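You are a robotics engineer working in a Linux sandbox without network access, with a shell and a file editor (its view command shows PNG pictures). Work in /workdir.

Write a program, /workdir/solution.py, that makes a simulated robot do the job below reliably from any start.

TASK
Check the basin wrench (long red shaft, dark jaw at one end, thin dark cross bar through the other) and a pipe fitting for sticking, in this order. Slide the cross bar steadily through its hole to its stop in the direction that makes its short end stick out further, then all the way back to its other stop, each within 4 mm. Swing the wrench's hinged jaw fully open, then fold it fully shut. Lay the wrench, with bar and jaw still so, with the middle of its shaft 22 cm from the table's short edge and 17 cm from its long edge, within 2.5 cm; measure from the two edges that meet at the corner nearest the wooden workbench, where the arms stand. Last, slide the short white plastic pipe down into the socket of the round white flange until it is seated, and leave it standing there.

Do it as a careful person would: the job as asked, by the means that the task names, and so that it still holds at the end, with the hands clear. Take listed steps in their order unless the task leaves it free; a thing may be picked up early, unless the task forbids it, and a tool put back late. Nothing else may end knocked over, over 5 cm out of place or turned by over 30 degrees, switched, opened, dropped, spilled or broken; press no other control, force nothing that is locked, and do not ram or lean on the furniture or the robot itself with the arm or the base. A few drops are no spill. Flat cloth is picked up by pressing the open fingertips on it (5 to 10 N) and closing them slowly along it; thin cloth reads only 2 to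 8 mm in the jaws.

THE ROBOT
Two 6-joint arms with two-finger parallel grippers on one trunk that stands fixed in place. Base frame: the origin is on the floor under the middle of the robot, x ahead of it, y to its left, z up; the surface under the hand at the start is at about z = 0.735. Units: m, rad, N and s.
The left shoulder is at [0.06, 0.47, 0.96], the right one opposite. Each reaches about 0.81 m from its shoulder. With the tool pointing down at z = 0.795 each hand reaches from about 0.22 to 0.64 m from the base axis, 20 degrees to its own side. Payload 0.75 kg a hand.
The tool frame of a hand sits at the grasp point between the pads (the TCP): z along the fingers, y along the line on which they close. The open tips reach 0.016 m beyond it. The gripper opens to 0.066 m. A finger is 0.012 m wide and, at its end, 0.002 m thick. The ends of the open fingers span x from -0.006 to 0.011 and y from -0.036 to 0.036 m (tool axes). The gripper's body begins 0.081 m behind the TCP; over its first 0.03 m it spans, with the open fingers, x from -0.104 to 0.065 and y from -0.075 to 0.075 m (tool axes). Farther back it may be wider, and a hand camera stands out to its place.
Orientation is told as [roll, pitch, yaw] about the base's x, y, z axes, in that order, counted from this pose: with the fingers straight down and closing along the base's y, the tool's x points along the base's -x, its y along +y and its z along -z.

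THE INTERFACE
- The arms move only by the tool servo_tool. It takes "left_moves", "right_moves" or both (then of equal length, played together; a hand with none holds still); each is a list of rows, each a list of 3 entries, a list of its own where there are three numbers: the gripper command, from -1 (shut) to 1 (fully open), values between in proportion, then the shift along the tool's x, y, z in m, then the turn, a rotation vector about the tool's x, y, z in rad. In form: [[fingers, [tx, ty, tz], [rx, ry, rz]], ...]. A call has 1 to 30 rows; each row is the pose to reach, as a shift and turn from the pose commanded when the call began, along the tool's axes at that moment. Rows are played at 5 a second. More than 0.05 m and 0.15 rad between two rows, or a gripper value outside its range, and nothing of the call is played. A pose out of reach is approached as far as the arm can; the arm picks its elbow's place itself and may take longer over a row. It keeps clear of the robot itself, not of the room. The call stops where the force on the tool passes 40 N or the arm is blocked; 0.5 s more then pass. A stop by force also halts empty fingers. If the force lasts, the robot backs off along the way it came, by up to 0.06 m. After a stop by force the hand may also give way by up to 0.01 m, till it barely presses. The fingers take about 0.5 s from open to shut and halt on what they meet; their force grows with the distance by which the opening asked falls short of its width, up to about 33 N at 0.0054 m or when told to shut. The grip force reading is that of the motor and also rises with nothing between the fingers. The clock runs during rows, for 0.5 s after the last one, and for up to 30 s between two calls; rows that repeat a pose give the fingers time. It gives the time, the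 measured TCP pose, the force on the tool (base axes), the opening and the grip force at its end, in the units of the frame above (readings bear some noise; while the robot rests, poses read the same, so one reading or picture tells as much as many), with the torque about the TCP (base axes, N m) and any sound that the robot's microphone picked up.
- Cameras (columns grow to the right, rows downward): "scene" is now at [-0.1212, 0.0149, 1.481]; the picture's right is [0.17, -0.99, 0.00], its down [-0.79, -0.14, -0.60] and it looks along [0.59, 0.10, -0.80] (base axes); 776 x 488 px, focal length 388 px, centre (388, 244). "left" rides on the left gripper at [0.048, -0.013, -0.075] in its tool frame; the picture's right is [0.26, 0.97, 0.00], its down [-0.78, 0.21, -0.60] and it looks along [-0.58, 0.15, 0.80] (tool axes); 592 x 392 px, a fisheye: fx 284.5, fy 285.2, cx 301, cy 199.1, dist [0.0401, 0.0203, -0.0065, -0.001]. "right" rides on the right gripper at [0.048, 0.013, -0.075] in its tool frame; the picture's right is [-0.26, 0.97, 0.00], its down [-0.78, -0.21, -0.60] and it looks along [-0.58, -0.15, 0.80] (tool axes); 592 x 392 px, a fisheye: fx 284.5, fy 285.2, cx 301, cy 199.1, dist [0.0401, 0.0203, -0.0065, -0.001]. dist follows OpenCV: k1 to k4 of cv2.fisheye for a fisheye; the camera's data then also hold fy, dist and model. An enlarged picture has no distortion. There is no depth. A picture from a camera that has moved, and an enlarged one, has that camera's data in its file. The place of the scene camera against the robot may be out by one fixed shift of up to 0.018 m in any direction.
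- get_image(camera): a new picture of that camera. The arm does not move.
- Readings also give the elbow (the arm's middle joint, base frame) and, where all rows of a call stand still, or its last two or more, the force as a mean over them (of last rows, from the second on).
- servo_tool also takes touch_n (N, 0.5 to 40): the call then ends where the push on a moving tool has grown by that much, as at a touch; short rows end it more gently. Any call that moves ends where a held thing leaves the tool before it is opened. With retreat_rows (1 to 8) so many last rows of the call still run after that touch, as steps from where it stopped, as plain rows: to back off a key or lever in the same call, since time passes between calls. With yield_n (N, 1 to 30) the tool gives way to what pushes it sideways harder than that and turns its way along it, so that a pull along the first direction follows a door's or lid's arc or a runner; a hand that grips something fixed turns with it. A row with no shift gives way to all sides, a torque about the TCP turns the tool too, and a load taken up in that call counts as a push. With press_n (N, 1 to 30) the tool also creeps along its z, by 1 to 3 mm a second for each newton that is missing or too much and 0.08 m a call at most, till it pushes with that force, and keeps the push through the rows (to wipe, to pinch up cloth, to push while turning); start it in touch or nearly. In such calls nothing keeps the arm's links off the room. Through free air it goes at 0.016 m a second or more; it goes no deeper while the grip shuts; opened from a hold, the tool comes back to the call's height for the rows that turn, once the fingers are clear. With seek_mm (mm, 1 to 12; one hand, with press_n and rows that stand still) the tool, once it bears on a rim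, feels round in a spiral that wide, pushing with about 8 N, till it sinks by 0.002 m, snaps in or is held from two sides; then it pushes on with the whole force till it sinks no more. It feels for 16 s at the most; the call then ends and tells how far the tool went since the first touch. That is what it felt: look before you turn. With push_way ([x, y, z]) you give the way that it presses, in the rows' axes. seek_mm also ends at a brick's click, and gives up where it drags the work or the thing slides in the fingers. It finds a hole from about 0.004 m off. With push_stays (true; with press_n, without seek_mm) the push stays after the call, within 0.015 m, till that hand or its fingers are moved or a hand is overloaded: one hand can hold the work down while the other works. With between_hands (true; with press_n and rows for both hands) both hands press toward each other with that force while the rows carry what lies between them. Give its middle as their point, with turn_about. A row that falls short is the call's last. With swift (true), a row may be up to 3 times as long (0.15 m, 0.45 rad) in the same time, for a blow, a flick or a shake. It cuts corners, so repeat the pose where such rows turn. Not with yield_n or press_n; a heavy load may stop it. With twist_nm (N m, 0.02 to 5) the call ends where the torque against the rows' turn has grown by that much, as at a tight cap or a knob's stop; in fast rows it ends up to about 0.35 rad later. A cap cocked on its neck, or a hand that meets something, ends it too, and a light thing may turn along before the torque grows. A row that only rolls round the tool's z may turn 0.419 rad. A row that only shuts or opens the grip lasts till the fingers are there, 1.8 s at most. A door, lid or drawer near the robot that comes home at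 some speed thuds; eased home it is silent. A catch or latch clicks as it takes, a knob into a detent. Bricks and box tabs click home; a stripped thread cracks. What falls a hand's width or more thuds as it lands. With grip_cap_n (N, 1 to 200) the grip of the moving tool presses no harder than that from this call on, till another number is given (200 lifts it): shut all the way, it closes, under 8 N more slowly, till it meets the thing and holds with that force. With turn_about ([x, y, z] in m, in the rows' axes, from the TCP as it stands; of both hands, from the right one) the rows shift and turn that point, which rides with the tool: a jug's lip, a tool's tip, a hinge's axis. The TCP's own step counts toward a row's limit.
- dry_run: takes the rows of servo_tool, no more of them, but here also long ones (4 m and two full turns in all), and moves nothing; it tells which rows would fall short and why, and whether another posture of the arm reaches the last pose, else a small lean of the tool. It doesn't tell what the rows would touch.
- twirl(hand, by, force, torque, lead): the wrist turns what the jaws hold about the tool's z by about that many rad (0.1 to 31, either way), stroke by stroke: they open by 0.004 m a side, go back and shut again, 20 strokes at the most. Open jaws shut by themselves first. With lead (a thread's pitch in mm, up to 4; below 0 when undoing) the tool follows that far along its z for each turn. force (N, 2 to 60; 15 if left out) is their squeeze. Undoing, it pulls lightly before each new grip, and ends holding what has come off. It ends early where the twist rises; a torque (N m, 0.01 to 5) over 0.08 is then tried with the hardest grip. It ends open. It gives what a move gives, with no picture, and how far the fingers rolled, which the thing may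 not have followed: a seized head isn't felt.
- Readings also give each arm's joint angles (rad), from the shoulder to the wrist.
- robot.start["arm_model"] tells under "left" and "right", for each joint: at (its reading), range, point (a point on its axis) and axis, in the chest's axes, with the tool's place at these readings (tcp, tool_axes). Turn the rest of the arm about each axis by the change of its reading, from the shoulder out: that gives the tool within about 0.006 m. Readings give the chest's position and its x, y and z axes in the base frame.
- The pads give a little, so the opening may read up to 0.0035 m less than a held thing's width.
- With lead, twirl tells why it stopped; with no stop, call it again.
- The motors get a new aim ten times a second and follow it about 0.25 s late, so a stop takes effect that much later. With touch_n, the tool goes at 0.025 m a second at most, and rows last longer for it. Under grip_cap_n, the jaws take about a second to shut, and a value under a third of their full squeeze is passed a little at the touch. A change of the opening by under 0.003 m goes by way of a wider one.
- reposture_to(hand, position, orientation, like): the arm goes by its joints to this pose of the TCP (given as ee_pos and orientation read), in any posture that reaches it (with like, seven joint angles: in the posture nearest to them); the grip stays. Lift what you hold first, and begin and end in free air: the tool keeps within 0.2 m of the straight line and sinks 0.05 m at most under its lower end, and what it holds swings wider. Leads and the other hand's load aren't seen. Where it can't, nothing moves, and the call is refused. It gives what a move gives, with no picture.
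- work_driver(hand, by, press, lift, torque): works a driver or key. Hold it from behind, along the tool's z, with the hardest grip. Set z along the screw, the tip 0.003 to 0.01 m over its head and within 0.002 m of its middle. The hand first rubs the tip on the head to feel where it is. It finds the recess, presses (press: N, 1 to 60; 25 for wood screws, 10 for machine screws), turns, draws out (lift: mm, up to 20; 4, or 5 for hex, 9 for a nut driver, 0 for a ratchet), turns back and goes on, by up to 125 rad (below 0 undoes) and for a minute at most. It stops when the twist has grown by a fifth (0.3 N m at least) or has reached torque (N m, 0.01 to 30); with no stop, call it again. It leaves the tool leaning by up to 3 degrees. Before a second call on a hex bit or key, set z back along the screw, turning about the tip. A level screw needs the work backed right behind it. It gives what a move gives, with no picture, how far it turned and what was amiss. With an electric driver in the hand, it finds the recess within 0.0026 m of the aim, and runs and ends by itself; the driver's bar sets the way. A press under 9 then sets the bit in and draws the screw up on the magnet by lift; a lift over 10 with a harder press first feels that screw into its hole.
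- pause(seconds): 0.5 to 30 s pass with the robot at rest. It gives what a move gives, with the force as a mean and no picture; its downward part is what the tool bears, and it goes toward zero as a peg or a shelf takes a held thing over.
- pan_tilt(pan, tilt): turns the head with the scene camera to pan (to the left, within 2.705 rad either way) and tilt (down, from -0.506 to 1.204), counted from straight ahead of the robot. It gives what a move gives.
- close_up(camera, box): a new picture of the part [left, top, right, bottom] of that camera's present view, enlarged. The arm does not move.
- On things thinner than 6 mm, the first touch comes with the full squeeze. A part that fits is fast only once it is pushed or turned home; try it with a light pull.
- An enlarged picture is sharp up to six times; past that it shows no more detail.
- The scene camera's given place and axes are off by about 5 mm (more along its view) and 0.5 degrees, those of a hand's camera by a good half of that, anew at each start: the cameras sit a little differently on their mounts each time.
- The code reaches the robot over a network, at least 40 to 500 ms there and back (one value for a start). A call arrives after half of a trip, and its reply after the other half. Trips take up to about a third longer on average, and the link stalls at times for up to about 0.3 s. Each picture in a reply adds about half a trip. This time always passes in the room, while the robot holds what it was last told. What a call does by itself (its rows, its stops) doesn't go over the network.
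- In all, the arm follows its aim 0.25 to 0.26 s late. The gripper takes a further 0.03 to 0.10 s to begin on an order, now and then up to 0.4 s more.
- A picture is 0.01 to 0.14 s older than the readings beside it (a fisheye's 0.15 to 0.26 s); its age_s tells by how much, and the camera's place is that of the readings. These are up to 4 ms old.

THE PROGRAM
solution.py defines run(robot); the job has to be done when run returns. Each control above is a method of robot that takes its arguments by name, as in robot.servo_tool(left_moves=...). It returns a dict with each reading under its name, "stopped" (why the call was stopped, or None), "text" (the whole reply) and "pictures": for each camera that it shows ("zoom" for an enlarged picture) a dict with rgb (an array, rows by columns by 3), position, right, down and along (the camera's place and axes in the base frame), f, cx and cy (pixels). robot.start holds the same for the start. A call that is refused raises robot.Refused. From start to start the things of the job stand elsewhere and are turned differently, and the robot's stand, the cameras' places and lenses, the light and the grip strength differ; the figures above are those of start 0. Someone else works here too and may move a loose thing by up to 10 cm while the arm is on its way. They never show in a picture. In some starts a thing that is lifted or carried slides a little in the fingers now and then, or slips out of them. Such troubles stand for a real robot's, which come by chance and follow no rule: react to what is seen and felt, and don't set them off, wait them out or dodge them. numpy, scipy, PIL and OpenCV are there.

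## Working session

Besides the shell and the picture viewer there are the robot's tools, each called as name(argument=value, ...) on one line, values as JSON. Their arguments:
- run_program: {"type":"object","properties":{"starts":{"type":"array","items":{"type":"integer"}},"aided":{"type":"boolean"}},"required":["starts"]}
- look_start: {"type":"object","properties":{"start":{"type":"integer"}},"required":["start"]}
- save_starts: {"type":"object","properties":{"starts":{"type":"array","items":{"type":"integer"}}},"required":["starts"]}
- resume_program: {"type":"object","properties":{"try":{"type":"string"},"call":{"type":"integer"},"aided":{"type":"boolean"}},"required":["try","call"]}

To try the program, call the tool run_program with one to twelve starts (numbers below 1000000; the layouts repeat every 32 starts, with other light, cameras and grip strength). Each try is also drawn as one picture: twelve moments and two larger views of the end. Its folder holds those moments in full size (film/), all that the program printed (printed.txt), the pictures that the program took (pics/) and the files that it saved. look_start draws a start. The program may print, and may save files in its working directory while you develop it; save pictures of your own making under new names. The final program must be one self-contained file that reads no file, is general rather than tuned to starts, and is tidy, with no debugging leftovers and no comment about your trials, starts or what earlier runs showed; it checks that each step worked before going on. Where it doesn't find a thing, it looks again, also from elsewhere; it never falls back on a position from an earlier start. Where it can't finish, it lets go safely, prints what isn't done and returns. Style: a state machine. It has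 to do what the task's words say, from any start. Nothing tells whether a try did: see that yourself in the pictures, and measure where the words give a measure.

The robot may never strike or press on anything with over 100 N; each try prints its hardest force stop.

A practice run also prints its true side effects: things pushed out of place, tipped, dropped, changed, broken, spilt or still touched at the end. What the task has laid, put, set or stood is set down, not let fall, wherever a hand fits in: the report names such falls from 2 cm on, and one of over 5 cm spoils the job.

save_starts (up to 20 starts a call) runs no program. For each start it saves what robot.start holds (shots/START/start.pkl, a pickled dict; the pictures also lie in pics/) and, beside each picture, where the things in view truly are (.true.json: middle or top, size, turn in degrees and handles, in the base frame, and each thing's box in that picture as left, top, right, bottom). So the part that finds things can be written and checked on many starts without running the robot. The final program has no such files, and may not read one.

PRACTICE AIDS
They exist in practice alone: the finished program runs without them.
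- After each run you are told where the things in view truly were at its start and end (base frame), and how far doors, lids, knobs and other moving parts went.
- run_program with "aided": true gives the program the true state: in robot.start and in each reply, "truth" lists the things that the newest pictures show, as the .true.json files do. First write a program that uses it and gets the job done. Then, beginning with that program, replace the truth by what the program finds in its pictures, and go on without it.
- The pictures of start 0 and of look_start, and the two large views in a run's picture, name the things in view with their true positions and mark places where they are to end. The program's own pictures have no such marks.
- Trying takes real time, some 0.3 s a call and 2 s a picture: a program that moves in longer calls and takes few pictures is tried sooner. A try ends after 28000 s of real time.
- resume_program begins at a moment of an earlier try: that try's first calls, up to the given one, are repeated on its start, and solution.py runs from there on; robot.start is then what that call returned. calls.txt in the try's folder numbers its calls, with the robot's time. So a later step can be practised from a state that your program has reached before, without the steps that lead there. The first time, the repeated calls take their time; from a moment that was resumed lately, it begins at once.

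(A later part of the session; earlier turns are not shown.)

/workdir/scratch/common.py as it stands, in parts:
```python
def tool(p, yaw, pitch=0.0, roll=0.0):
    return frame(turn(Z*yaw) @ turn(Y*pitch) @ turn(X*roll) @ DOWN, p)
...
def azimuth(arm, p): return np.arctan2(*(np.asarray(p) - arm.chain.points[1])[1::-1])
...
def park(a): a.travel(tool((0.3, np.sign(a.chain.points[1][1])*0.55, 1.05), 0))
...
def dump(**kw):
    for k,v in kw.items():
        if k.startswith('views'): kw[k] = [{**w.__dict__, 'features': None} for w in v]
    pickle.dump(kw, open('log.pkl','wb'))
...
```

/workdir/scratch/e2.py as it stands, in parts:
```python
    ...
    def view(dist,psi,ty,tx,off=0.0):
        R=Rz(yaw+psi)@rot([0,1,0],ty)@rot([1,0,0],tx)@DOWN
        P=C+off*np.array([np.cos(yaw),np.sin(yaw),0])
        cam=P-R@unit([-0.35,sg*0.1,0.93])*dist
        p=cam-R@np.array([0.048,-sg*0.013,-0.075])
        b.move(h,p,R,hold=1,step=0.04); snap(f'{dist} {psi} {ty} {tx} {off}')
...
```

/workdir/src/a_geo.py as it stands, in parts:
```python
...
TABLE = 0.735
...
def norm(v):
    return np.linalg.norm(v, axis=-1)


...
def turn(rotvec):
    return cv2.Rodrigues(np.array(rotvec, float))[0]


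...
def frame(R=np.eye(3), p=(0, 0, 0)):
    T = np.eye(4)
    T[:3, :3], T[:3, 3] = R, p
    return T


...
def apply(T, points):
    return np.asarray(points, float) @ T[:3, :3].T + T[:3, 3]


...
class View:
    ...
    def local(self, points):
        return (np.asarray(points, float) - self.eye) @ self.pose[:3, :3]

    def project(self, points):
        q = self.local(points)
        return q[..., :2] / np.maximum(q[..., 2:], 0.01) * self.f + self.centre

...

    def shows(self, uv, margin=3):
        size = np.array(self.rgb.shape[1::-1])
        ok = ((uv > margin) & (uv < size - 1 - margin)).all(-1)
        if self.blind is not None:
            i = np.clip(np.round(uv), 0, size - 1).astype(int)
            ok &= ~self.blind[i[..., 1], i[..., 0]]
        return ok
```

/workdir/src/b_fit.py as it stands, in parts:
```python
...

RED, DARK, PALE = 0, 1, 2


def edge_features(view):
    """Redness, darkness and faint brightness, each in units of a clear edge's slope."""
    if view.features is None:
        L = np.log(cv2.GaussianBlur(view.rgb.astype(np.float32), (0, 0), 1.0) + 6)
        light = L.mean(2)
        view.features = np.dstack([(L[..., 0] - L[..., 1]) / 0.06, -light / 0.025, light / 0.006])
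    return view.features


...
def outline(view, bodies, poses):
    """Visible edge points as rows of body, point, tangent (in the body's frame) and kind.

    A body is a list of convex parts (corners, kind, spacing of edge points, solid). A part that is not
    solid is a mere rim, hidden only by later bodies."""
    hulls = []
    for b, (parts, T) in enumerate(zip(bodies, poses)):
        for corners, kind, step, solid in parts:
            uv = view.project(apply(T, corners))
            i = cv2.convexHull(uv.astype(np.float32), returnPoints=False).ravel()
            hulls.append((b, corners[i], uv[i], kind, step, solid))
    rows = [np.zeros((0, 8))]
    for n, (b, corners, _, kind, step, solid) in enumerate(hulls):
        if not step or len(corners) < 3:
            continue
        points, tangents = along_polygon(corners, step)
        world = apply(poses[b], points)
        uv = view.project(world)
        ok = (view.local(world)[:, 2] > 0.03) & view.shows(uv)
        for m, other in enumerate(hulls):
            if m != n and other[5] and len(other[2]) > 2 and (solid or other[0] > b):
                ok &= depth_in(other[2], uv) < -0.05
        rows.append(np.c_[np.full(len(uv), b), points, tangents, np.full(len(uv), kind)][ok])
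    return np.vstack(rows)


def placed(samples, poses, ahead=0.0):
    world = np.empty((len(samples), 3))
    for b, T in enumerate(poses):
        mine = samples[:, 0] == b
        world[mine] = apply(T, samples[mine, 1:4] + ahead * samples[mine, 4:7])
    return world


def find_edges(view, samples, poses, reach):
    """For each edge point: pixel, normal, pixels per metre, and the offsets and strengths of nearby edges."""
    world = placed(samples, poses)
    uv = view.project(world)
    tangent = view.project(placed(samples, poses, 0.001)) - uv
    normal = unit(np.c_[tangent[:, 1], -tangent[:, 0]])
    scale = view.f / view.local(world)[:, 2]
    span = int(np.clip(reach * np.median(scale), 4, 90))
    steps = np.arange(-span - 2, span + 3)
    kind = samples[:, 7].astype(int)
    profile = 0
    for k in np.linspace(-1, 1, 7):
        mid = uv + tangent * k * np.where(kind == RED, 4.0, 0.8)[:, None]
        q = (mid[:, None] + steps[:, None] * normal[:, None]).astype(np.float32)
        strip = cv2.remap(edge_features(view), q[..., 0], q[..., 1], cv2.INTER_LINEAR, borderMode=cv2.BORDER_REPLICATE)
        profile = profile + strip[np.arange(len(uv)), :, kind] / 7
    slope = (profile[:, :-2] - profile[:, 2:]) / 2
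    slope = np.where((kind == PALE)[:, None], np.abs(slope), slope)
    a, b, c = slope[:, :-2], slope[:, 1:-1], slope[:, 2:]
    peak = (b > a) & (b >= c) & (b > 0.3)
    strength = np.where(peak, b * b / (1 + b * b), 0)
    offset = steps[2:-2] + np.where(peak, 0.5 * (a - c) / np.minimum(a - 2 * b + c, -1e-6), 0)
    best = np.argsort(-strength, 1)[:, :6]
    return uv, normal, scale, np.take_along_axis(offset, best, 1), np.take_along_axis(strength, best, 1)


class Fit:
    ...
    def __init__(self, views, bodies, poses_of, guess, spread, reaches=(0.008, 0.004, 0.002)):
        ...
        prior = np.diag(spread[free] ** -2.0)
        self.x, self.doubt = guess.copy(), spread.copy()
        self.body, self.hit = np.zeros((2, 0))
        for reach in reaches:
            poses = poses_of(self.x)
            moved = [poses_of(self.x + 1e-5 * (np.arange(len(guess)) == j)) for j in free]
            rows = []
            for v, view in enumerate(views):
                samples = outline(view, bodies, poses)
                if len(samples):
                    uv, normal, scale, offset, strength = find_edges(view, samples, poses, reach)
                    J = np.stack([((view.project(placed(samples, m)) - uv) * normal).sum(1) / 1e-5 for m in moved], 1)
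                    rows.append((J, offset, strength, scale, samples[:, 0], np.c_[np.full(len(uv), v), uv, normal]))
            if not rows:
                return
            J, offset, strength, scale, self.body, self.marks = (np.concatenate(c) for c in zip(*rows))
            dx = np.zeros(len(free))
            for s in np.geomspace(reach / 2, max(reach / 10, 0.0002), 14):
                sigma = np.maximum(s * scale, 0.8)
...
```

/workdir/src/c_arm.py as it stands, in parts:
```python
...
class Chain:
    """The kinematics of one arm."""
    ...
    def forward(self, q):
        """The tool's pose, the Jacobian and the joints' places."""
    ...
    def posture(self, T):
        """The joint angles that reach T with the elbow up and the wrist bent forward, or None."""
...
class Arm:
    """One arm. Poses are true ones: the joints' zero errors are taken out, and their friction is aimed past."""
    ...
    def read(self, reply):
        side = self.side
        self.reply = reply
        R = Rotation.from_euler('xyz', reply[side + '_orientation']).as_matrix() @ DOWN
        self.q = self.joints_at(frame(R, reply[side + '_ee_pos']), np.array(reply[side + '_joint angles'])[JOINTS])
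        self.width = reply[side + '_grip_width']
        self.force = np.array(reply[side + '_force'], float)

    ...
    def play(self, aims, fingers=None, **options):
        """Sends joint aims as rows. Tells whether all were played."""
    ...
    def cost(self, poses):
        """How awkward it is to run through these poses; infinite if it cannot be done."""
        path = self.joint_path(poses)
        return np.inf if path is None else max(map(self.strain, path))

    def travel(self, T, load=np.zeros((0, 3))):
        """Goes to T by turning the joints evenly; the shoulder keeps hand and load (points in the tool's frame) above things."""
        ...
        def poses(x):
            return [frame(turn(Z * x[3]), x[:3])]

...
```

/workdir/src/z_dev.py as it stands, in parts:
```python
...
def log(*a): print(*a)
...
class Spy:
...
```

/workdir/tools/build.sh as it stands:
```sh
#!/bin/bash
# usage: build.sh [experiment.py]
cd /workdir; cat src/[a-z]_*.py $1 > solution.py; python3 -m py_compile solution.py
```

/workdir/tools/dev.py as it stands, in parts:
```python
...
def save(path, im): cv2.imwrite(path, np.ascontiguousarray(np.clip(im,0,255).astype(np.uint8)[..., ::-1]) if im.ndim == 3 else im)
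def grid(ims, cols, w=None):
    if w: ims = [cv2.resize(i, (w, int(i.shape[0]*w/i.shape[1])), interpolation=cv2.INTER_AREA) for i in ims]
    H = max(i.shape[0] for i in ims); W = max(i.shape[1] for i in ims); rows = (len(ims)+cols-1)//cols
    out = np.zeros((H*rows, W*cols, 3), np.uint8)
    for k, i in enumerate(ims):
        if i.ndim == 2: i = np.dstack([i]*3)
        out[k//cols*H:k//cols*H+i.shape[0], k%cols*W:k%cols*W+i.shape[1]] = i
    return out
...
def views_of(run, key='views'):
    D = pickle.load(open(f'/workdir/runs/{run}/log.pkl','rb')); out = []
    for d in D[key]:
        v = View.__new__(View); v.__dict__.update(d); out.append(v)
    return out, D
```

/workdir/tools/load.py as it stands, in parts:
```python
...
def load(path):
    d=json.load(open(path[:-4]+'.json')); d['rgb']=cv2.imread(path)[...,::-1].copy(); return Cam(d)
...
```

View /workdir/scratch/a.png

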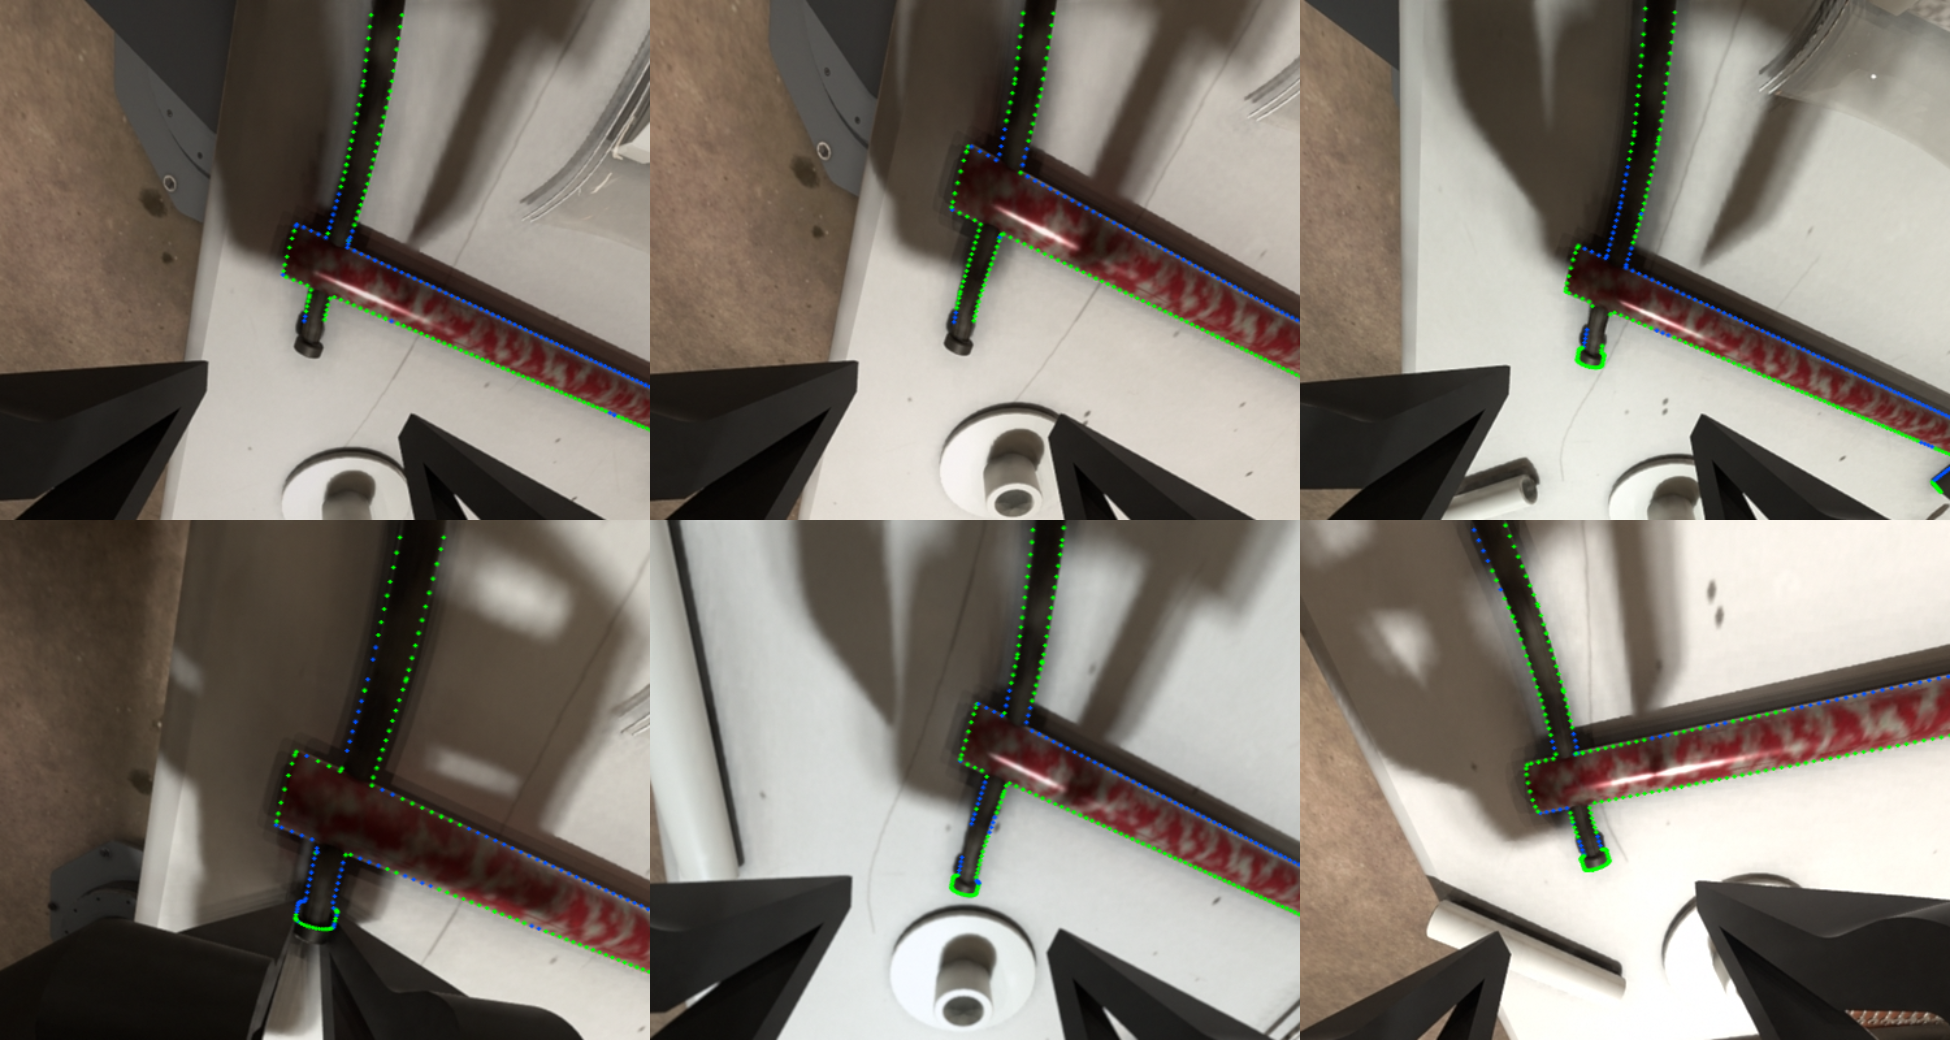

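```bash
cd /workdir; cat > scratch/e10.py <<'EOF'
def run(robot):
    robot = Spy(robot); out = []
    L, R = Arm(robot,'left'), Arm(robot,'right'); park(L); park(R)
    rng = np.random.default_rng(int(robot.start['left_ee_pos'][0]*1e4))
    for arm in (L, R):
        sh = arm.chain.points[1]; n = 0
        while n < 12:
            p = np.array([rng.uniform(0.25,0.5), rng.uniform(-0.1,0.35) if arm is L else rng.uniform(-0.35,0.1), rng.uniform(0.9,0.95)+0.1*(arm is R)])
            T = tool(p, azimuth(arm,p)+rng.uniform(-1.2,1.2), -rng.choice([0,0,0.3,1.1]), rng.uniform(-0.2,0.2))
            if arm.cost([T]) > 0.3 or arm.chain.posture(T)[2] < 1.0: continue
            n += 1; arm.travel(T); a = arm.aim.copy(); rec = []
            s = np.array([1,1,-1,1,1,1.0])
            def to(d, k):
                arm.play(list(np.linspace(arm.aim, a+d*s, k+1)[1:])+[a+d*s]); rec.append(np.r_[arm.aim, arm.q])
            to(-0.06, 4); to(0.01, 6); to(0.012, 1); to(0.014, 1); to(0.016,1); to(-0.06, 6); to(-0.062,1); to(-0.064,1); to(0.01, 2)
            out.append((arm.side, np.array(rec)))
        park(arm)
    pickle.dump(out, open('id.pkl','wb'))
EOF
tools/build.sh "scratch/common.py scratch/e10.py"
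```

```text
(no output)
```

run_program(starts=[42,33,50], aided=true)

```text
start 42: the program ran to its end; ended at 432 s after 245 calls; force stops 0; side effects: none; picture: runs/019_start42/film.png
truly, at the start (base frame, m): wrench cross bar middle [0.323, 0.077, 0.744], slid to 0.008 (shut 0.0, open 0.03); wrench jaw middle [0.542, 0.244, 0.746], turned to 0.2 degrees (shut 0.0, open 60.0); basin wrench middle [0.433, 0.149, 0.745], turned 46.0 degrees; white pipe stub middle [0.3, -0.055, 0.746], turned -35.0 degrees; socket flange middle [0.451, -0.003, 0.751], turned 16.0 degrees; bagged supply tube middle [0.379, 0.251, 0.745], turned 43.0 degrees; brad box middle [0.604, 0.318, 0.746], turned 108.0 degrees; large roller wheel middle [0.536, 0.103, 0.747], turned to 0.8 degrees (shut 0.0, open 360.0); solder spool middle [0.681, 0.29, 0.756], turned 5.0 degrees; rubber eraser block middle [0.552, -0.177, 0.747], turned 35.0 degrees; torpedo level middle [0.683, 0.199, 0.747], turned 136.0 degrees; spline roller middle [0.625, 0.099, 0.747], turned -3.0 degrees; square key middle [0.58, -0.175, 0.742], turned -56.0 degrees; rubber stopper middle [0.574, -0.202, 0.746], turned 45.0 degrees
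truly, at the end (base frame, m): wrench cross bar middle [0.323, 0.077, 0.744], slid to 0.008 (shut 0.0, open 0.03); wrench jaw middle [0.542, 0.244, 0.746], turned to 0.2 degrees (shut 0.0, open 60.0); basin wrench middle [0.433, 0.149, 0.745], turned 46.0 degrees; white pipe stub middle [0.3, -0.055, 0.746], turned -35.0 degrees; socket flange middle [0.451, -0.003, 0.751], turned 16.0 degrees; bagged supply tube middle [0.379, 0.251, 0.745], turned 43.0 degrees
truly, parts that move: wrench cross bar slides from 0 (shut) to 30 (open) mm: 8 at the start, 8 to 8 on the way, 8 at the end; wrench jaw turns from 0 (shut) to 60 (open) degrees: 0.2 at the start, 0.2 to 0.2 on the way, 0.2 at the end; large roller wheel turns from 0 (shut) to 360 (open) degrees: 0.8 at the start, 0.8 to 0.8 on the way, 0.8 at the end; left tool box latch turns from 0 (shut) to 100 (open) degrees: 84 at the start, 84 to 84 on the way, 84 at the end

start 33: the program ran to its end; ended at 385 s after 244 calls; force stops 0; side effects: none; picture: runs/019_start33/film.png
truly, at the start (base frame, m): wrench cross bar middle [0.243, 0.091, 0.744], slid to 0.008 (shut 0.0, open 0.03); wrench jaw middle [0.462, 0.258, 0.746], turned to 0.2 degrees (shut 0.0, open 60.0); basin wrench middle [0.353, 0.162, 0.745], turned 46.0 degrees; white pipe stub middle [0.358, -0.076, 0.746], turned 89.0 degrees; socket flange middle [0.419, 0.059, 0.751], turned 163.0 degrees; rubber eraser block middle [0.517, -0.142, 0.747], turned 35.0 degrees; bagged supply tube middle [0.344, 0.286, 0.745], turned 43.0 degrees; square key middle [0.544, -0.14, 0.742], turned -56.0 degrees; dark nut middle [0.552, -0.13, 0.741], turned 45.0 degrees; rubber stopper middle [0.539, -0.167, 0.746], turned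 45.0 degrees; carpenter pencil middle [0.569, -0.104, 0.741], turned 27.0 degrees; large roller wheel middle [0.501, 0.14, 0.747], turned to 0.7 degrees (shut 0.0, open 360.0); brass slug middle [0.565, -0.121, 0.741], turned 45.0 degrees; steel coupler middle [0.569, -0.141, 0.744], turned 45.0 degrees; rubber washer middle [0.587, -0.12, 0.74], turned 45.0 degrees; large socket middle [0.601, -0.108, 0.748], turned 45.0 degrees
truly, at the end (base frame, m): wrench cross bar middle [0.243, 0.091, 0.744], slid to 0.008 (shut 0.0, open 0.03); wrench jaw middle [0.462, 0.258, 0.746], turned to 0.2 degrees (shut 0.0, open 60.0); basin wrench middle [0.353, 0.162, 0.745], turned 46.0 degrees; white pipe stub middle [0.358, -0.076, 0.746], turned 89.0 degrees; socket flange middle [0.419, 0.059, 0.751], turned 163.0 degrees; bagged supply tube middle [0.344, 0.286, 0.745], turned 43.0 degrees; left tool box latch middle [0.701, -0.408, 0.924], turned to 84.0 degrees (shut 0.0, open 100.0)
truly, parts that move: wrench cross bar slides from 0 (shut) to 30 (open) mm: 8 at the start, 8 to 8 on the way, 8 at the end; wrench jaw turns from 0 (shut) to 60 (open) degrees: 0.2 at the start, 0.2 to 0.2 on the way, 0.2 at the end; large roller wheel turns from 0 (shut) to 360 (open) degrees: 0.7 at the start, 0.7 to 0.7 on the way, 0.7 at the end; left tool box latch turns from 0 (shut) to 100 (open) degrees: 84 at the start, 84 to 84 on the way, 84 at the end

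start 50: the program ran to its end; ended at 479 s after 246 calls; force stops 0; side effects: none; picture: runs/019_start50/film.png
truly, at the start (base frame, m): wrench cross bar middle [0.338, -0.007, 0.744], slid to 0.008 (shut 0.0, open 0.03); wrench jaw middle [0.557, 0.159, 0.746], turned to 0.2 degrees (shut 0.0, open 60.0); basin wrench middle [0.449, 0.064, 0.745], turned 46.0 degrees; white pipe stub middle [0.394, -0.111, 0.746], turned -172.0 degrees; socket flange middle [0.491, -0.04, 0.751], turned 133.0 degrees; bagged supply tube middle [0.379, 0.251, 0.745], turned 43.0 degrees; brad box middle [0.604, 0.317, 0.746], turned 108.0 degrees; large roller wheel middle [0.537, 0.104, 0.747], turned to 0.7 degrees (shut 0.0, open 360.0); solder spool middle [0.681, 0.29, 0.756], turned 5.0 degrees; torpedo level middle [0.683, 0.198, 0.747], turned 136.0 degrees; rubber eraser block middle [0.552, -0.177, 0.747], turned 35.0 degrees; spline roller middle [0.625, 0.099, 0.747], turned -3.0 degrees; square key middle [0.58, -0.175, 0.742], turned -56.0 degrees; rubber stopper middle [0.574, -0.202, 0.746], turned 45.0 degrees; dark nut middle [0.588, -0.166, 0.741], turned 45.0 degrees; large screwdriver middle [0.639, 0.158, 0.748], turned 153.0 degrees
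truly, at the end (base frame, m): wrench cross bar middle [0.338, -0.007, 0.744], slid to 0.008 (shut 0.0, open 0.03); wrench jaw middle [0.557, 0.159, 0.746], turned to 0.2 degrees (shut 0.0, open 60.0); basin wrench middle [0.449, 0.064, 0.745], turned 46.0 degrees; folding table top [0.778, -0.141, 0.735], turned -45.0 degrees; white pipe stub middle [0.394, -0.111, 0.746], turned -172.0 degrees; socket flange middle [0.491, -0.04, 0.751], turned 133.0 degrees; bagged supply tube middle [0.379, 0.251, 0.745], turned 43.0 degrees
truly, parts that move: wrench cross bar slides from 0 (shut) to 30 (open) mm: 8 at the start, 8 to 8 on the way, 8 at the end; wrench jaw turns from 0 (shut) to 60 (open) degrees: 0.2 at the start, 0.2 to 0.2 on the way, 0.2 at the end; large roller wheel turns from 0 (shut) to 360 (open) degrees: 0.7 at the start, 0.7 to 0.7 on the way, 0.7 at the end; left tool box latch turns from 0 (shut) to 100 (open) degrees: 84 at the start, 84 to 84 on the way, 84 at the end
```

```bash
cd /workdir; cat > scratch/id.py <<'EOF'
import sys,re; sys.path.insert(0,'tools'); from dev import *
st=pickle.load(open('shots/0/start.pkl','rb'))
ch={s:Chain(st['arm_model'][s], frame(p=st['chest position'])) for s in ('left','right')}
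s=np.array([1,1,-1,1,1,1.0])
for run in (42,33,50):
    D=pickle.load(open(f'runs/019_start{run}/id.pkl','rb'))
    for side in ('left','right'):
        rows=[]
        for sd,rec in D:
            if sd!=side: continue
            lag=(rec[:,:6]-rec[:,6:])*s*1000; q=rec[1,6:]; T,J,P=ch[side].forward(q)
            rows.append(np.r_[norm((P[4]-P[1])[:2]),norm((T[:3,3]-P[1])[:2]),q[2],q[4], (lag[1]-lag[5]), (lag[8]-lag[1]), (lag[4]-lag[1]), (lag[5]-lag[7])])
        rows=np.array(rows); rows=rows[rows[:,0].argsort()]
        print(run,side); np.set_printoptions(precision=2)
        if run==42 and side=='left' or run==50 and side=='right':
            for r in rows: print(r[:4].round(2), r[4:10].round(1), r[10:16].round(1), r[16:22].round(1), r[22:].round(1))
        print('mean',rows[:,4:10].mean(0).round(1),'std',rows[:,4:10].std(0).round(1))
EOF
python3 scratch/id.py
```

```text
42 left
[0.29 0.27 2.15 1.23] [ 5.3 26.6 18.3  1.8 12.7  8.1] [-3.1  4.7  0.8  5.6 -2.4 -3.6] [-3.7  4.8  0.4  5.3  2.6 -3.9] [-2.2  0.6 -1.   1.4 -4.  -8.5]
[0.3  0.43 2.29 0.8 ] [ 1.8 39.6 20.6  2.  12.9  2.8] [ 4.3 -4.1 -2.5 10.6 -4.9 -5.8] [ 0.2 -1.9 -3.5  2.5  0.3 -5. ] [ 0.6 -6.7 -2.8 -0.5 -3.4  4.3]
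[0.35 0.35 1.91 1.18] [ 3.7 38.3 18.6 12.4  4.1  3.4] [-0.1 -4.5 -2.3 -2.3  4.1 -3.1] [-2.3 -3.9 -3.2 -2.2 -2.3 -1.4] [ 1.2 -0.9 -1.7 -6.4 -0.   2. ]
[0.38 0.36 1.8  1.34] [ 1.5 41.8 28.4  9.2 17.9  2.1] [ 3.9 -0.6 -4.2 -1.  -5.3  6.7] [-1.  -1.5 -5.8  3.2 -4.8  0.5] [ 0.6 -3.6 -3.3 -0.4 -1.2 -5.2]
[0.4  0.44 1.71 1.06] [ 3.7 33.  14.2 10.4  4.4  2.9] [ 1.3 -2.7 -3.1  3.2  3.1  0.1] [-1.1  0.6 -0.6  2.6 -0.4  0.7] [-2.1  0.3 -0.1 -7.4 -2.4 -2.6]
[0.42 0.39 1.66 1.34] [ 5.2 37.6 14.4  9.9  4.   9.6] [ 2.1  2.7  4.1 -3.6  2.7 -0.8] [ 3.1 -0.1 -0.5 -6.6 -2.2  1.3] [-2.6 -1.3 -1.  -0.7  0.1 -6.4]
[0.42 0.43 1.64 1.2 ] [ 7.9 37.3 13.3  4.9  5.1 10.8] [-0.4  0.3  2.4 -0.6  5.  -6.5] [ 0.3 -0.3  1.5 -3.1  2.8 -1. ] [-2.8  1.6  3.8  2.1  0.5 -3.1]
[0.46 0.45 1.36 1.44] [ 1.2 37.  12.3  8.3  5.  -1.5] [ 2.4 10.1 16.7  1.6 13.3  6.3] [ 2.2  2.3  2.1 -0.9  2.5  3.7] [-1.6  1.  -1.4  3.8  1.  -1.3]
[0.49 0.51 1.33 1.17] [ 6.2 42.4 15.1  2.4  5.7 11.1] [-3.3  6.3 12.9  0.9  6.2 -5. ] [-2.5 -1.1  1.   5.7  1.9 -2.8] [-0.8  1.8  0.9  3.1  2.  -0.6]
[0.5  0.5  1.22 1.39] [ 8.1 48.7 28.1  6.1 16.1  1.9] [-0.3 -4.6 -7.8 -0.  -4.2  0.7] [-1.5  1.3  0.6 -3.2  0.1 -0.5] [ 0.6 -1.4 -4.7 -1.3 -6.3  2. ]
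[0.5  0.5  1.19 1.4 ] [ 5.2 44.7 19.8  4.  10.   7. ] [ 1.4  0.6  5.2  1.9  5.7 -1. ] [-0.5  0.7  2.4 -0.4  1.   0.6] [-1.4  1.1 -0.3  4.6 -1.3 -1.3]
[0.51 0.5  1.13 1.51] [ 4.3 46.8 21.9  6.5  7.4  6.7] [-2.6  1.2  3.3  0.5  4.  -4.9] [-0.1 -2.7 -7.2 -0.3 -4.3 -0.9] [-1.3 -1.1  1.4  3.4  2.5 -0.1]
mean [ 4.5 39.5 18.8  6.5  8.7  5.4] std [2.2 5.8 5.2 3.4 4.8 3.9]
42 right
mean [ 5.7 34.2 15.4  6.9  7.5  2.7] std [2.5 5.8 4.5 2.8 4.  3.2]
33 left
mean [ 3.9 36.2 15.8  5.7  9.9  4.9] std [2.6 4.2 5.8 3.7 4.1 3.4]
33 right
mean [ 6.1 34.3 14.   7.3  9.9  2.8] std [1.8 5.3 6.3 5.  5.7 6.3]
50 left
mean [ 7.1 32.8 17.8  2.7 10.8  8.9] std [1.9 4.5 3.3 3.7 4.9 5.7]
50 right
[0.23 0.37 2.37 0.77] [ 8.  32.5 18.4 -0.8 12.9 20.4] [-2.  -4.1 -4.2 -4.  -5.1 -2.8] [ -1.   -2.6  -3.3   2.8  -4.3 -10.9] [ -2.3  -0.4   1.3   7.4  -4.  -15.3]
[0.24 0.29 2.13 1.14] [ 1.5 21.2 13.1  7.9  2.2  2.7] [ 8.1  4.8  2.3 -5.9  2.9  4.6] [ 2.7  2.2  2.  -2.6  4.9 -2.7] [-0.2  4.5  3.  -0.7  5.   2.4]
[0.33 0.46 1.98 0.83] [ 2.9 35.2 18.   8.   9.2 -0.1] [-0.2 -2.3  1.9 -9.1  1.5 13.1] [ 0.4 -3.3 -6.4  1.5 -3.2 -2.7] [-0.8  2.6 -0.2  2.3 -1.1 -2.4]
[0.41 0.41 1.4  1.57] [ 1.3 35.  16.2  8.9  5.7 -2. ] [ 3.3  2.5  3.5 -2.1  1.4  7.4] [-1.5  1.7  0.2  2.2  1.7 -1.8] [ 0.3 -2.1 -4.6 -2.1 -3.6 -0.1]
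[0.42 0.52 1.69 1.02] [ 3.7 39.5 20.6  6.   4.5  1.8] [-0.3 -0.1  2.3  2.   1.7  0.1] [ 0.9 -1.2  1.1  4.   2.6  3. ] [-1.4 -0.8 -4.6 -2.7 -4.   1.8]
[0.42 0.56 1.68 0.77] [ 3.3 41.6 21.5 -1.6  8.5 12.2] [-1.4 -0.8 -5.8 11.5 -0.4 -8.6] [  0.8  -3.4  -9.3  13.2  -7.4 -13.8] [ -0.7  -0.7  -2.1   3.1  -1.7 -14.5]
[0.43 0.43 1.36 1.52] [ 5.3 37.1 17.2  3.9  8.7  5.3] [-2.2  4.9  4.4 -1.1  1.7  4.8] [-0.1  3.9  3.1 -0.8  1.4  0.4] [ 0.1  1.2  1.   4.2  3.1 -1.9]
[0.45 0.5  1.36 1.22] [-0.5 46.3 25.5 10.  15.5  0.1] [ 4.4 -2.9 -3.5 -4.8 -3.3  5.7] [ 3.7 -4.5 -6.8 -8.2 -5.9  5. ] [-1.  -3.6 -5.2  1.5 -3.9 -3.7]
[0.47 0.52 1.23 1.28] [ 5.3 39.2 16.4  4.8  7.2  8.2] [-2.4  0.4 -4.2  1.3 -4.3 -3.9] [-1.1 -0.5 -1.  -4.8 -2.2 -1.2] [-0.9  1.2  0.4 -1.3  0.1 -0.9]
[0.48 0.49 1.12 1.56] [ 3.2 41.  16.9  7.   4.2 -1.9] [-1.2  2.7  3.7  4.1  3.4  4.1] [-3.1  4.1  4.   6.4  6.3 -3.1] [ 2.  -1.7 -3.3 -6.1 -2.4  4.2]
[0.49 0.5  1.05 1.59] [ 4.2 41.3 14.5  3.9  5.   1.1] [-2.7 -1.6  0.7  3.8  0.5 -2.5] [ -1.3  -5.8 -10.2   1.3  -7.5  -1.2] [-2.1  0.1  0.6  4.2  0.4 -0.8]
[0.5  0.63 1.31 0.82] [ 3.4 43.6 18.2  1.8  8.6  4.3] [-1.8 -0.3 -0.2  6.3  3.2  1.6] [-1.   1.8  2.  -0.5  5.2  3.1] [-0.4  0.5  1.3 -3.2 -1.7  4.4]
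mean [ 3.5 37.8 18.   5.   7.7  4.3] std [2.1 6.2 3.1 3.6 3.6 6.3]
```

```bash
cd /workdir; cat > scratch/id2.py <<'EOF'
import sys,re; sys.path.insert(0,'tools'); from dev import *
st=pickle.load(open('shots/0/start.pkl','rb'))
ch={s:Chain(st['arm_model'][s], frame(p=st['chest position'])) for s in ('left','right')}
G=[];Q=[]
for run in (42,33,50):
    for sd,rec in pickle.load(open(f'runs/019_start{run}/id.pkl','rb')):
        T,J,P=ch[sd].forward(rec[1,6:]); az=np.arctan2(*(T[:3,3]-P[1])[1::-1]); R=turn(Z*az)
        lag=rec[:,:6]-rec[:,6:]; g=lag@J.T; G.append(np.c_[g[:,:3]@R,g[:,3:]@R]*1000); Q.append(lag*1000)
G=np.array(G);Q=np.array(Q); np.set_printoptions(precision=2)
for a,b in ((1,2),(2,3),(3,4),(1,3),(2,4),(1,4),(5,6),(6,7),(5,7),(0,5),(1,8)):
    d=G[:,b]-G[:,a]; e=Q[:,b]-Q[:,a]; print(a,b,'mean',d.mean(0),'std',d.std(0),'| joints',e.mean(0),e.std(0))
print(G[0,1:8]); print(G[5,1:8])
EOF
python3 scratch/id2.py
```

```text
1 2 mean [-0.14 -0.01 -0.24 -0.3   1.14  0.  ] std [0.28 0.53 0.34 2.24 1.8  1.85] | joints [-0.98  0.43  0.21  0.87  0.57 -0.65] [1.37 1.72 2.29 2.39 2.61 2.13]
2 3 mean [-0.09  0.06 -0.03  0.37 -0.14 -0.09] std [0.32 0.52 0.51 3.12 2.61 2.2 ] | joints [ 0.03 -0.35  0.59 -0.6  -0.44 -0.17] [1.53 2.06 2.23 3.22 2.85 2.83]
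3 4 mean [-0.03 -0.09 -0.02 -0.23  0.14  0.05] std [0.31 0.62 0.59 3.35 3.02 2.11] | joints [ 0.27 -0.02  0.05 -0.32  0.05  0.11] [1.2  2.4  2.7  4.45 3.12 3.16]
1 3 mean [-0.23  0.06 -0.27  0.07  1.   -0.08] std [0.39 0.62 0.52 3.01 2.68 2.66] | joints [-0.95  0.08  0.8   0.27  0.13 -0.83] [1.93 2.26 2.65 3.63 3.17 3.53]
2 4 mean [-0.12 -0.03 -0.06  0.15 -0.   -0.04] std [0.42 0.58 0.63 3.66 2.87 2.65] | joints [ 0.3  -0.36  0.64 -0.92 -0.38 -0.07] [1.69 2.34 3.06 4.55 3.08 4.28]
1 4 mean [-0.26 -0.03 -0.3  -0.15  1.13 -0.03] std [0.47 0.7  0.59 3.51 2.94 2.88] | joints [-0.68  0.07  0.85 -0.05  0.19 -0.72] [2.12 2.69 3.39 4.35 3.72 4.19]
5 6 mean [ 0.09  0.04  0.1   0.19 -0.26 -0.07] std [0.29 0.6  0.38 2.09 2.4  2.14] | joints [ 0.51  0.03 -0.37 -0.97  0.06  1.1 ] [1.74 1.99 2.39 1.98 2.98 3.06]
6 7 mean [-0.03  0.05  0.07  0.53 -0.29  0.04] std [0.35 0.6  0.38 2.77 2.92 2.23] | joints [ 0.24  0.04 -0.21  0.19  0.84  0.4 ] [1.73 2.1  2.63 3.19 3.58 3.89]
5 7 mean [ 0.06  0.08  0.18  0.72 -0.55 -0.03] std [0.39 0.65 0.49 3.09 3.44 2.73] | joints [ 0.74  0.07 -0.58 -0.77  0.9   1.5 ] [1.69 2.59 3.13 3.77 4.09 4.48]
0 5 mean [-0.04 -0.1  -0.06 -0.41  0.01 -0.02] std [0.64 0.76 0.79 3.14 3.36 3.16] | joints [ 0.32 -0.09  0.37  0.01 -0.43 -0.34] [2.65 3.25 4.86 4.57 4.59 5.8 ]
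1 8 mean [ 0.06 -0.06  0.1  -0.48  0.62 -0.33] std [0.8  0.81 0.75 3.08 2.92 3.17] | joints [-0.15  0.51 -1.1   0.54  0.98  0.31] [2.62 3.85 6.51 4.3  5.28 5.13]
[[  4.5   -2.26   4.88  -0.31 -10.    -0.02]
 [  4.17  -1.7    4.23  -2.22  -7.93   0.59]
 [  4.1   -2.38   4.08  -4.14  -5.88   1.19]
 [  4.15  -2.28   3.83  -6.06  -3.82   1.8 ]
 [  1.52  -0.62   7.13   2.98 -31.57  -2.14]
 [  1.34  -0.38   6.98   5.01 -33.46  -2.74]
 [  1.03  -1.04   7.6    4.52 -28.16   3.03]]
[[  3.64  -0.66   2.47  -3.25 -15.5    5.73]
 [  3.58  -0.2    2.57  -4.82 -13.97   6.9 ]
 [  3.56   1.11   3.39   3.   -13.68   1.98]
 [  3.66  -0.17   3.19   0.19 -14.76   4.26]
 [  1.66   3.8   14.9   -2.24 -41.53   0.23]
 [  1.73   3.91  15.08  -0.02 -44.17   0.82]
 [  0.79   3.07  14.62  -0.36 -41.03  -0.49]]
```

```bash
cd /workdir; python3 - <<'EOF'
import re
s=open('src/b_fit.py').read()
s=s.replace('''RED, DARK, PALE = 0, 1, 2


def edge_features(view):
    """Redness, darkness and faint brightness, each in units of a clear edge's slope."""
    if view.features is None:
        L = np.log(cv2.GaussianBlur(view.rgb.astype(np.float32), (0, 0), 1.0) + 6)
        light = L.mean(2)
        view.features = np.dstack([(L[..., 0] - L[..., 1]) / 0.06, -light / 0.025, light / 0.006])
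    return view.features
''','''RED, DARK, PALE, BRIGHT = range(4)


def edge_features(rgb):
    """Redness, darkness, faint and plain brightness, each in units of a clear edge's slope."""
    L = np.log(cv2.GaussianBlur(rgb.astype(np.float32), (0, 0), 1.0) + 6)
    light = L.mean(2)
    return np.dstack([(L[..., 0] - L[..., 1]) / 0.06, -light / 0.025, light / 0.006, light / 0.05])
''')
s=s.replace('''    """Visible edge points as rows''','''    """Edge points as rows''')
s=s.replace('''        world = apply(poses[b], points)
        uv = view.project(world)
        ok = (view.local(world)[:, 2] > 0.03) & view.shows(uv)
''','''        uv = view.project(apply(poses[b], points))
        ok = np.ones(len(uv), bool)
''')
s=s.replace('''    profile = 0
''','''    if view.features is None:
        view.features = edge_features(view.rgb)
    profile = 0
''').replace("cv2.remap(edge_features(view), q","cv2.remap(view.features, q")
s=s.replace('''                samples = outline(view, bodies, poses)
''','''                samples = outline(view, bodies, poses)
                samples = samples[view.shows(placed(samples, poses))]
''')
open('src/b_fit.py','w').write(s)
s=open('src/a_geo.py').read()
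i=s.index('    def shows(self')
s=s[:i]+'''    def shows(self, points):
        uv, size = self.project(points), np.array(self.rgb.shape[1::-1])
        ok = (self.local(points)[..., 2] > 0.03) & ((uv > 3) & (uv < size - 4)).all(-1)
        if self.blind is not None:
            i = np.clip(np.round(uv), 0, size - 1).astype(int)
            ok &= ~self.blind[i[..., 1], i[..., 0]]
        return ok

    def pixels(self):
        return np.dstack(np.meshgrid(*map(np.arange, self.rgb.shape[1::-1])))

    def from_above(self, middle, n, cell, z):
        """The picture laid on the plane z, n cells each way from the middle (rows run along y), and which cells it shows."""
        s = np.arange(-n, n + 1) * cell
        x, y = np.meshgrid(middle[0] + s, middle[1] + s)
        points = np.dstack([x, y, np.full(x.shape, z)])
        uv = np.clip(self.project(points), -9999, 9999).astype(np.float32)
        smooth = cv2.GaussianBlur(self.rgb, (0, 0), max(0.3, 0.3 * cell * self.f / norm(points[n, n] - self.eye)))
        return cv2.remap(smooth, uv[..., 0], uv[..., 1], cv2.INTER_LINEAR, borderMode=cv2.BORDER_REPLICATE), self.shows(points)


'''
open('src/a_geo.py','w').write(s)
EOF
cat > scratch/v3.py <<'EOF'
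import sys; sys.path.insert(0,'tools'); from dev import *
ims=[]
for s in (60,33,37):
    V,D=views_of(f'018_start{s}','views_scene')
    if s==60:
        im,ok=V[0].from_above((0.55,-0.05),350,0.002,TABLE); ims.append(im.transpose(1,0,2)[::-1,::-1][150:560])
        im,ok=V[3].from_above((0.32,0.5),350,0.0004,TABLE); ims.append(im.transpose(1,0,2)[::-1,::-1][150:600])
    if s==33:
        im,ok=V[0].from_above((0.743,-0.106),350,0.002,TABLE); ims.append(im.transpose(1,0,2)[::-1,::-1])
    if s==37:
        im,ok=V[0].from_above((0.45,-0.6),350,0.002,TABLE); ims.append(im.transpose(1,0,2)[::-1,::-1])
save('scratch/a.png', np.vstack([grid(ims[:2],2),grid(ims[2:],2)]))
EOF
python3 scratch/v3.py
```

```text
(no output)
```

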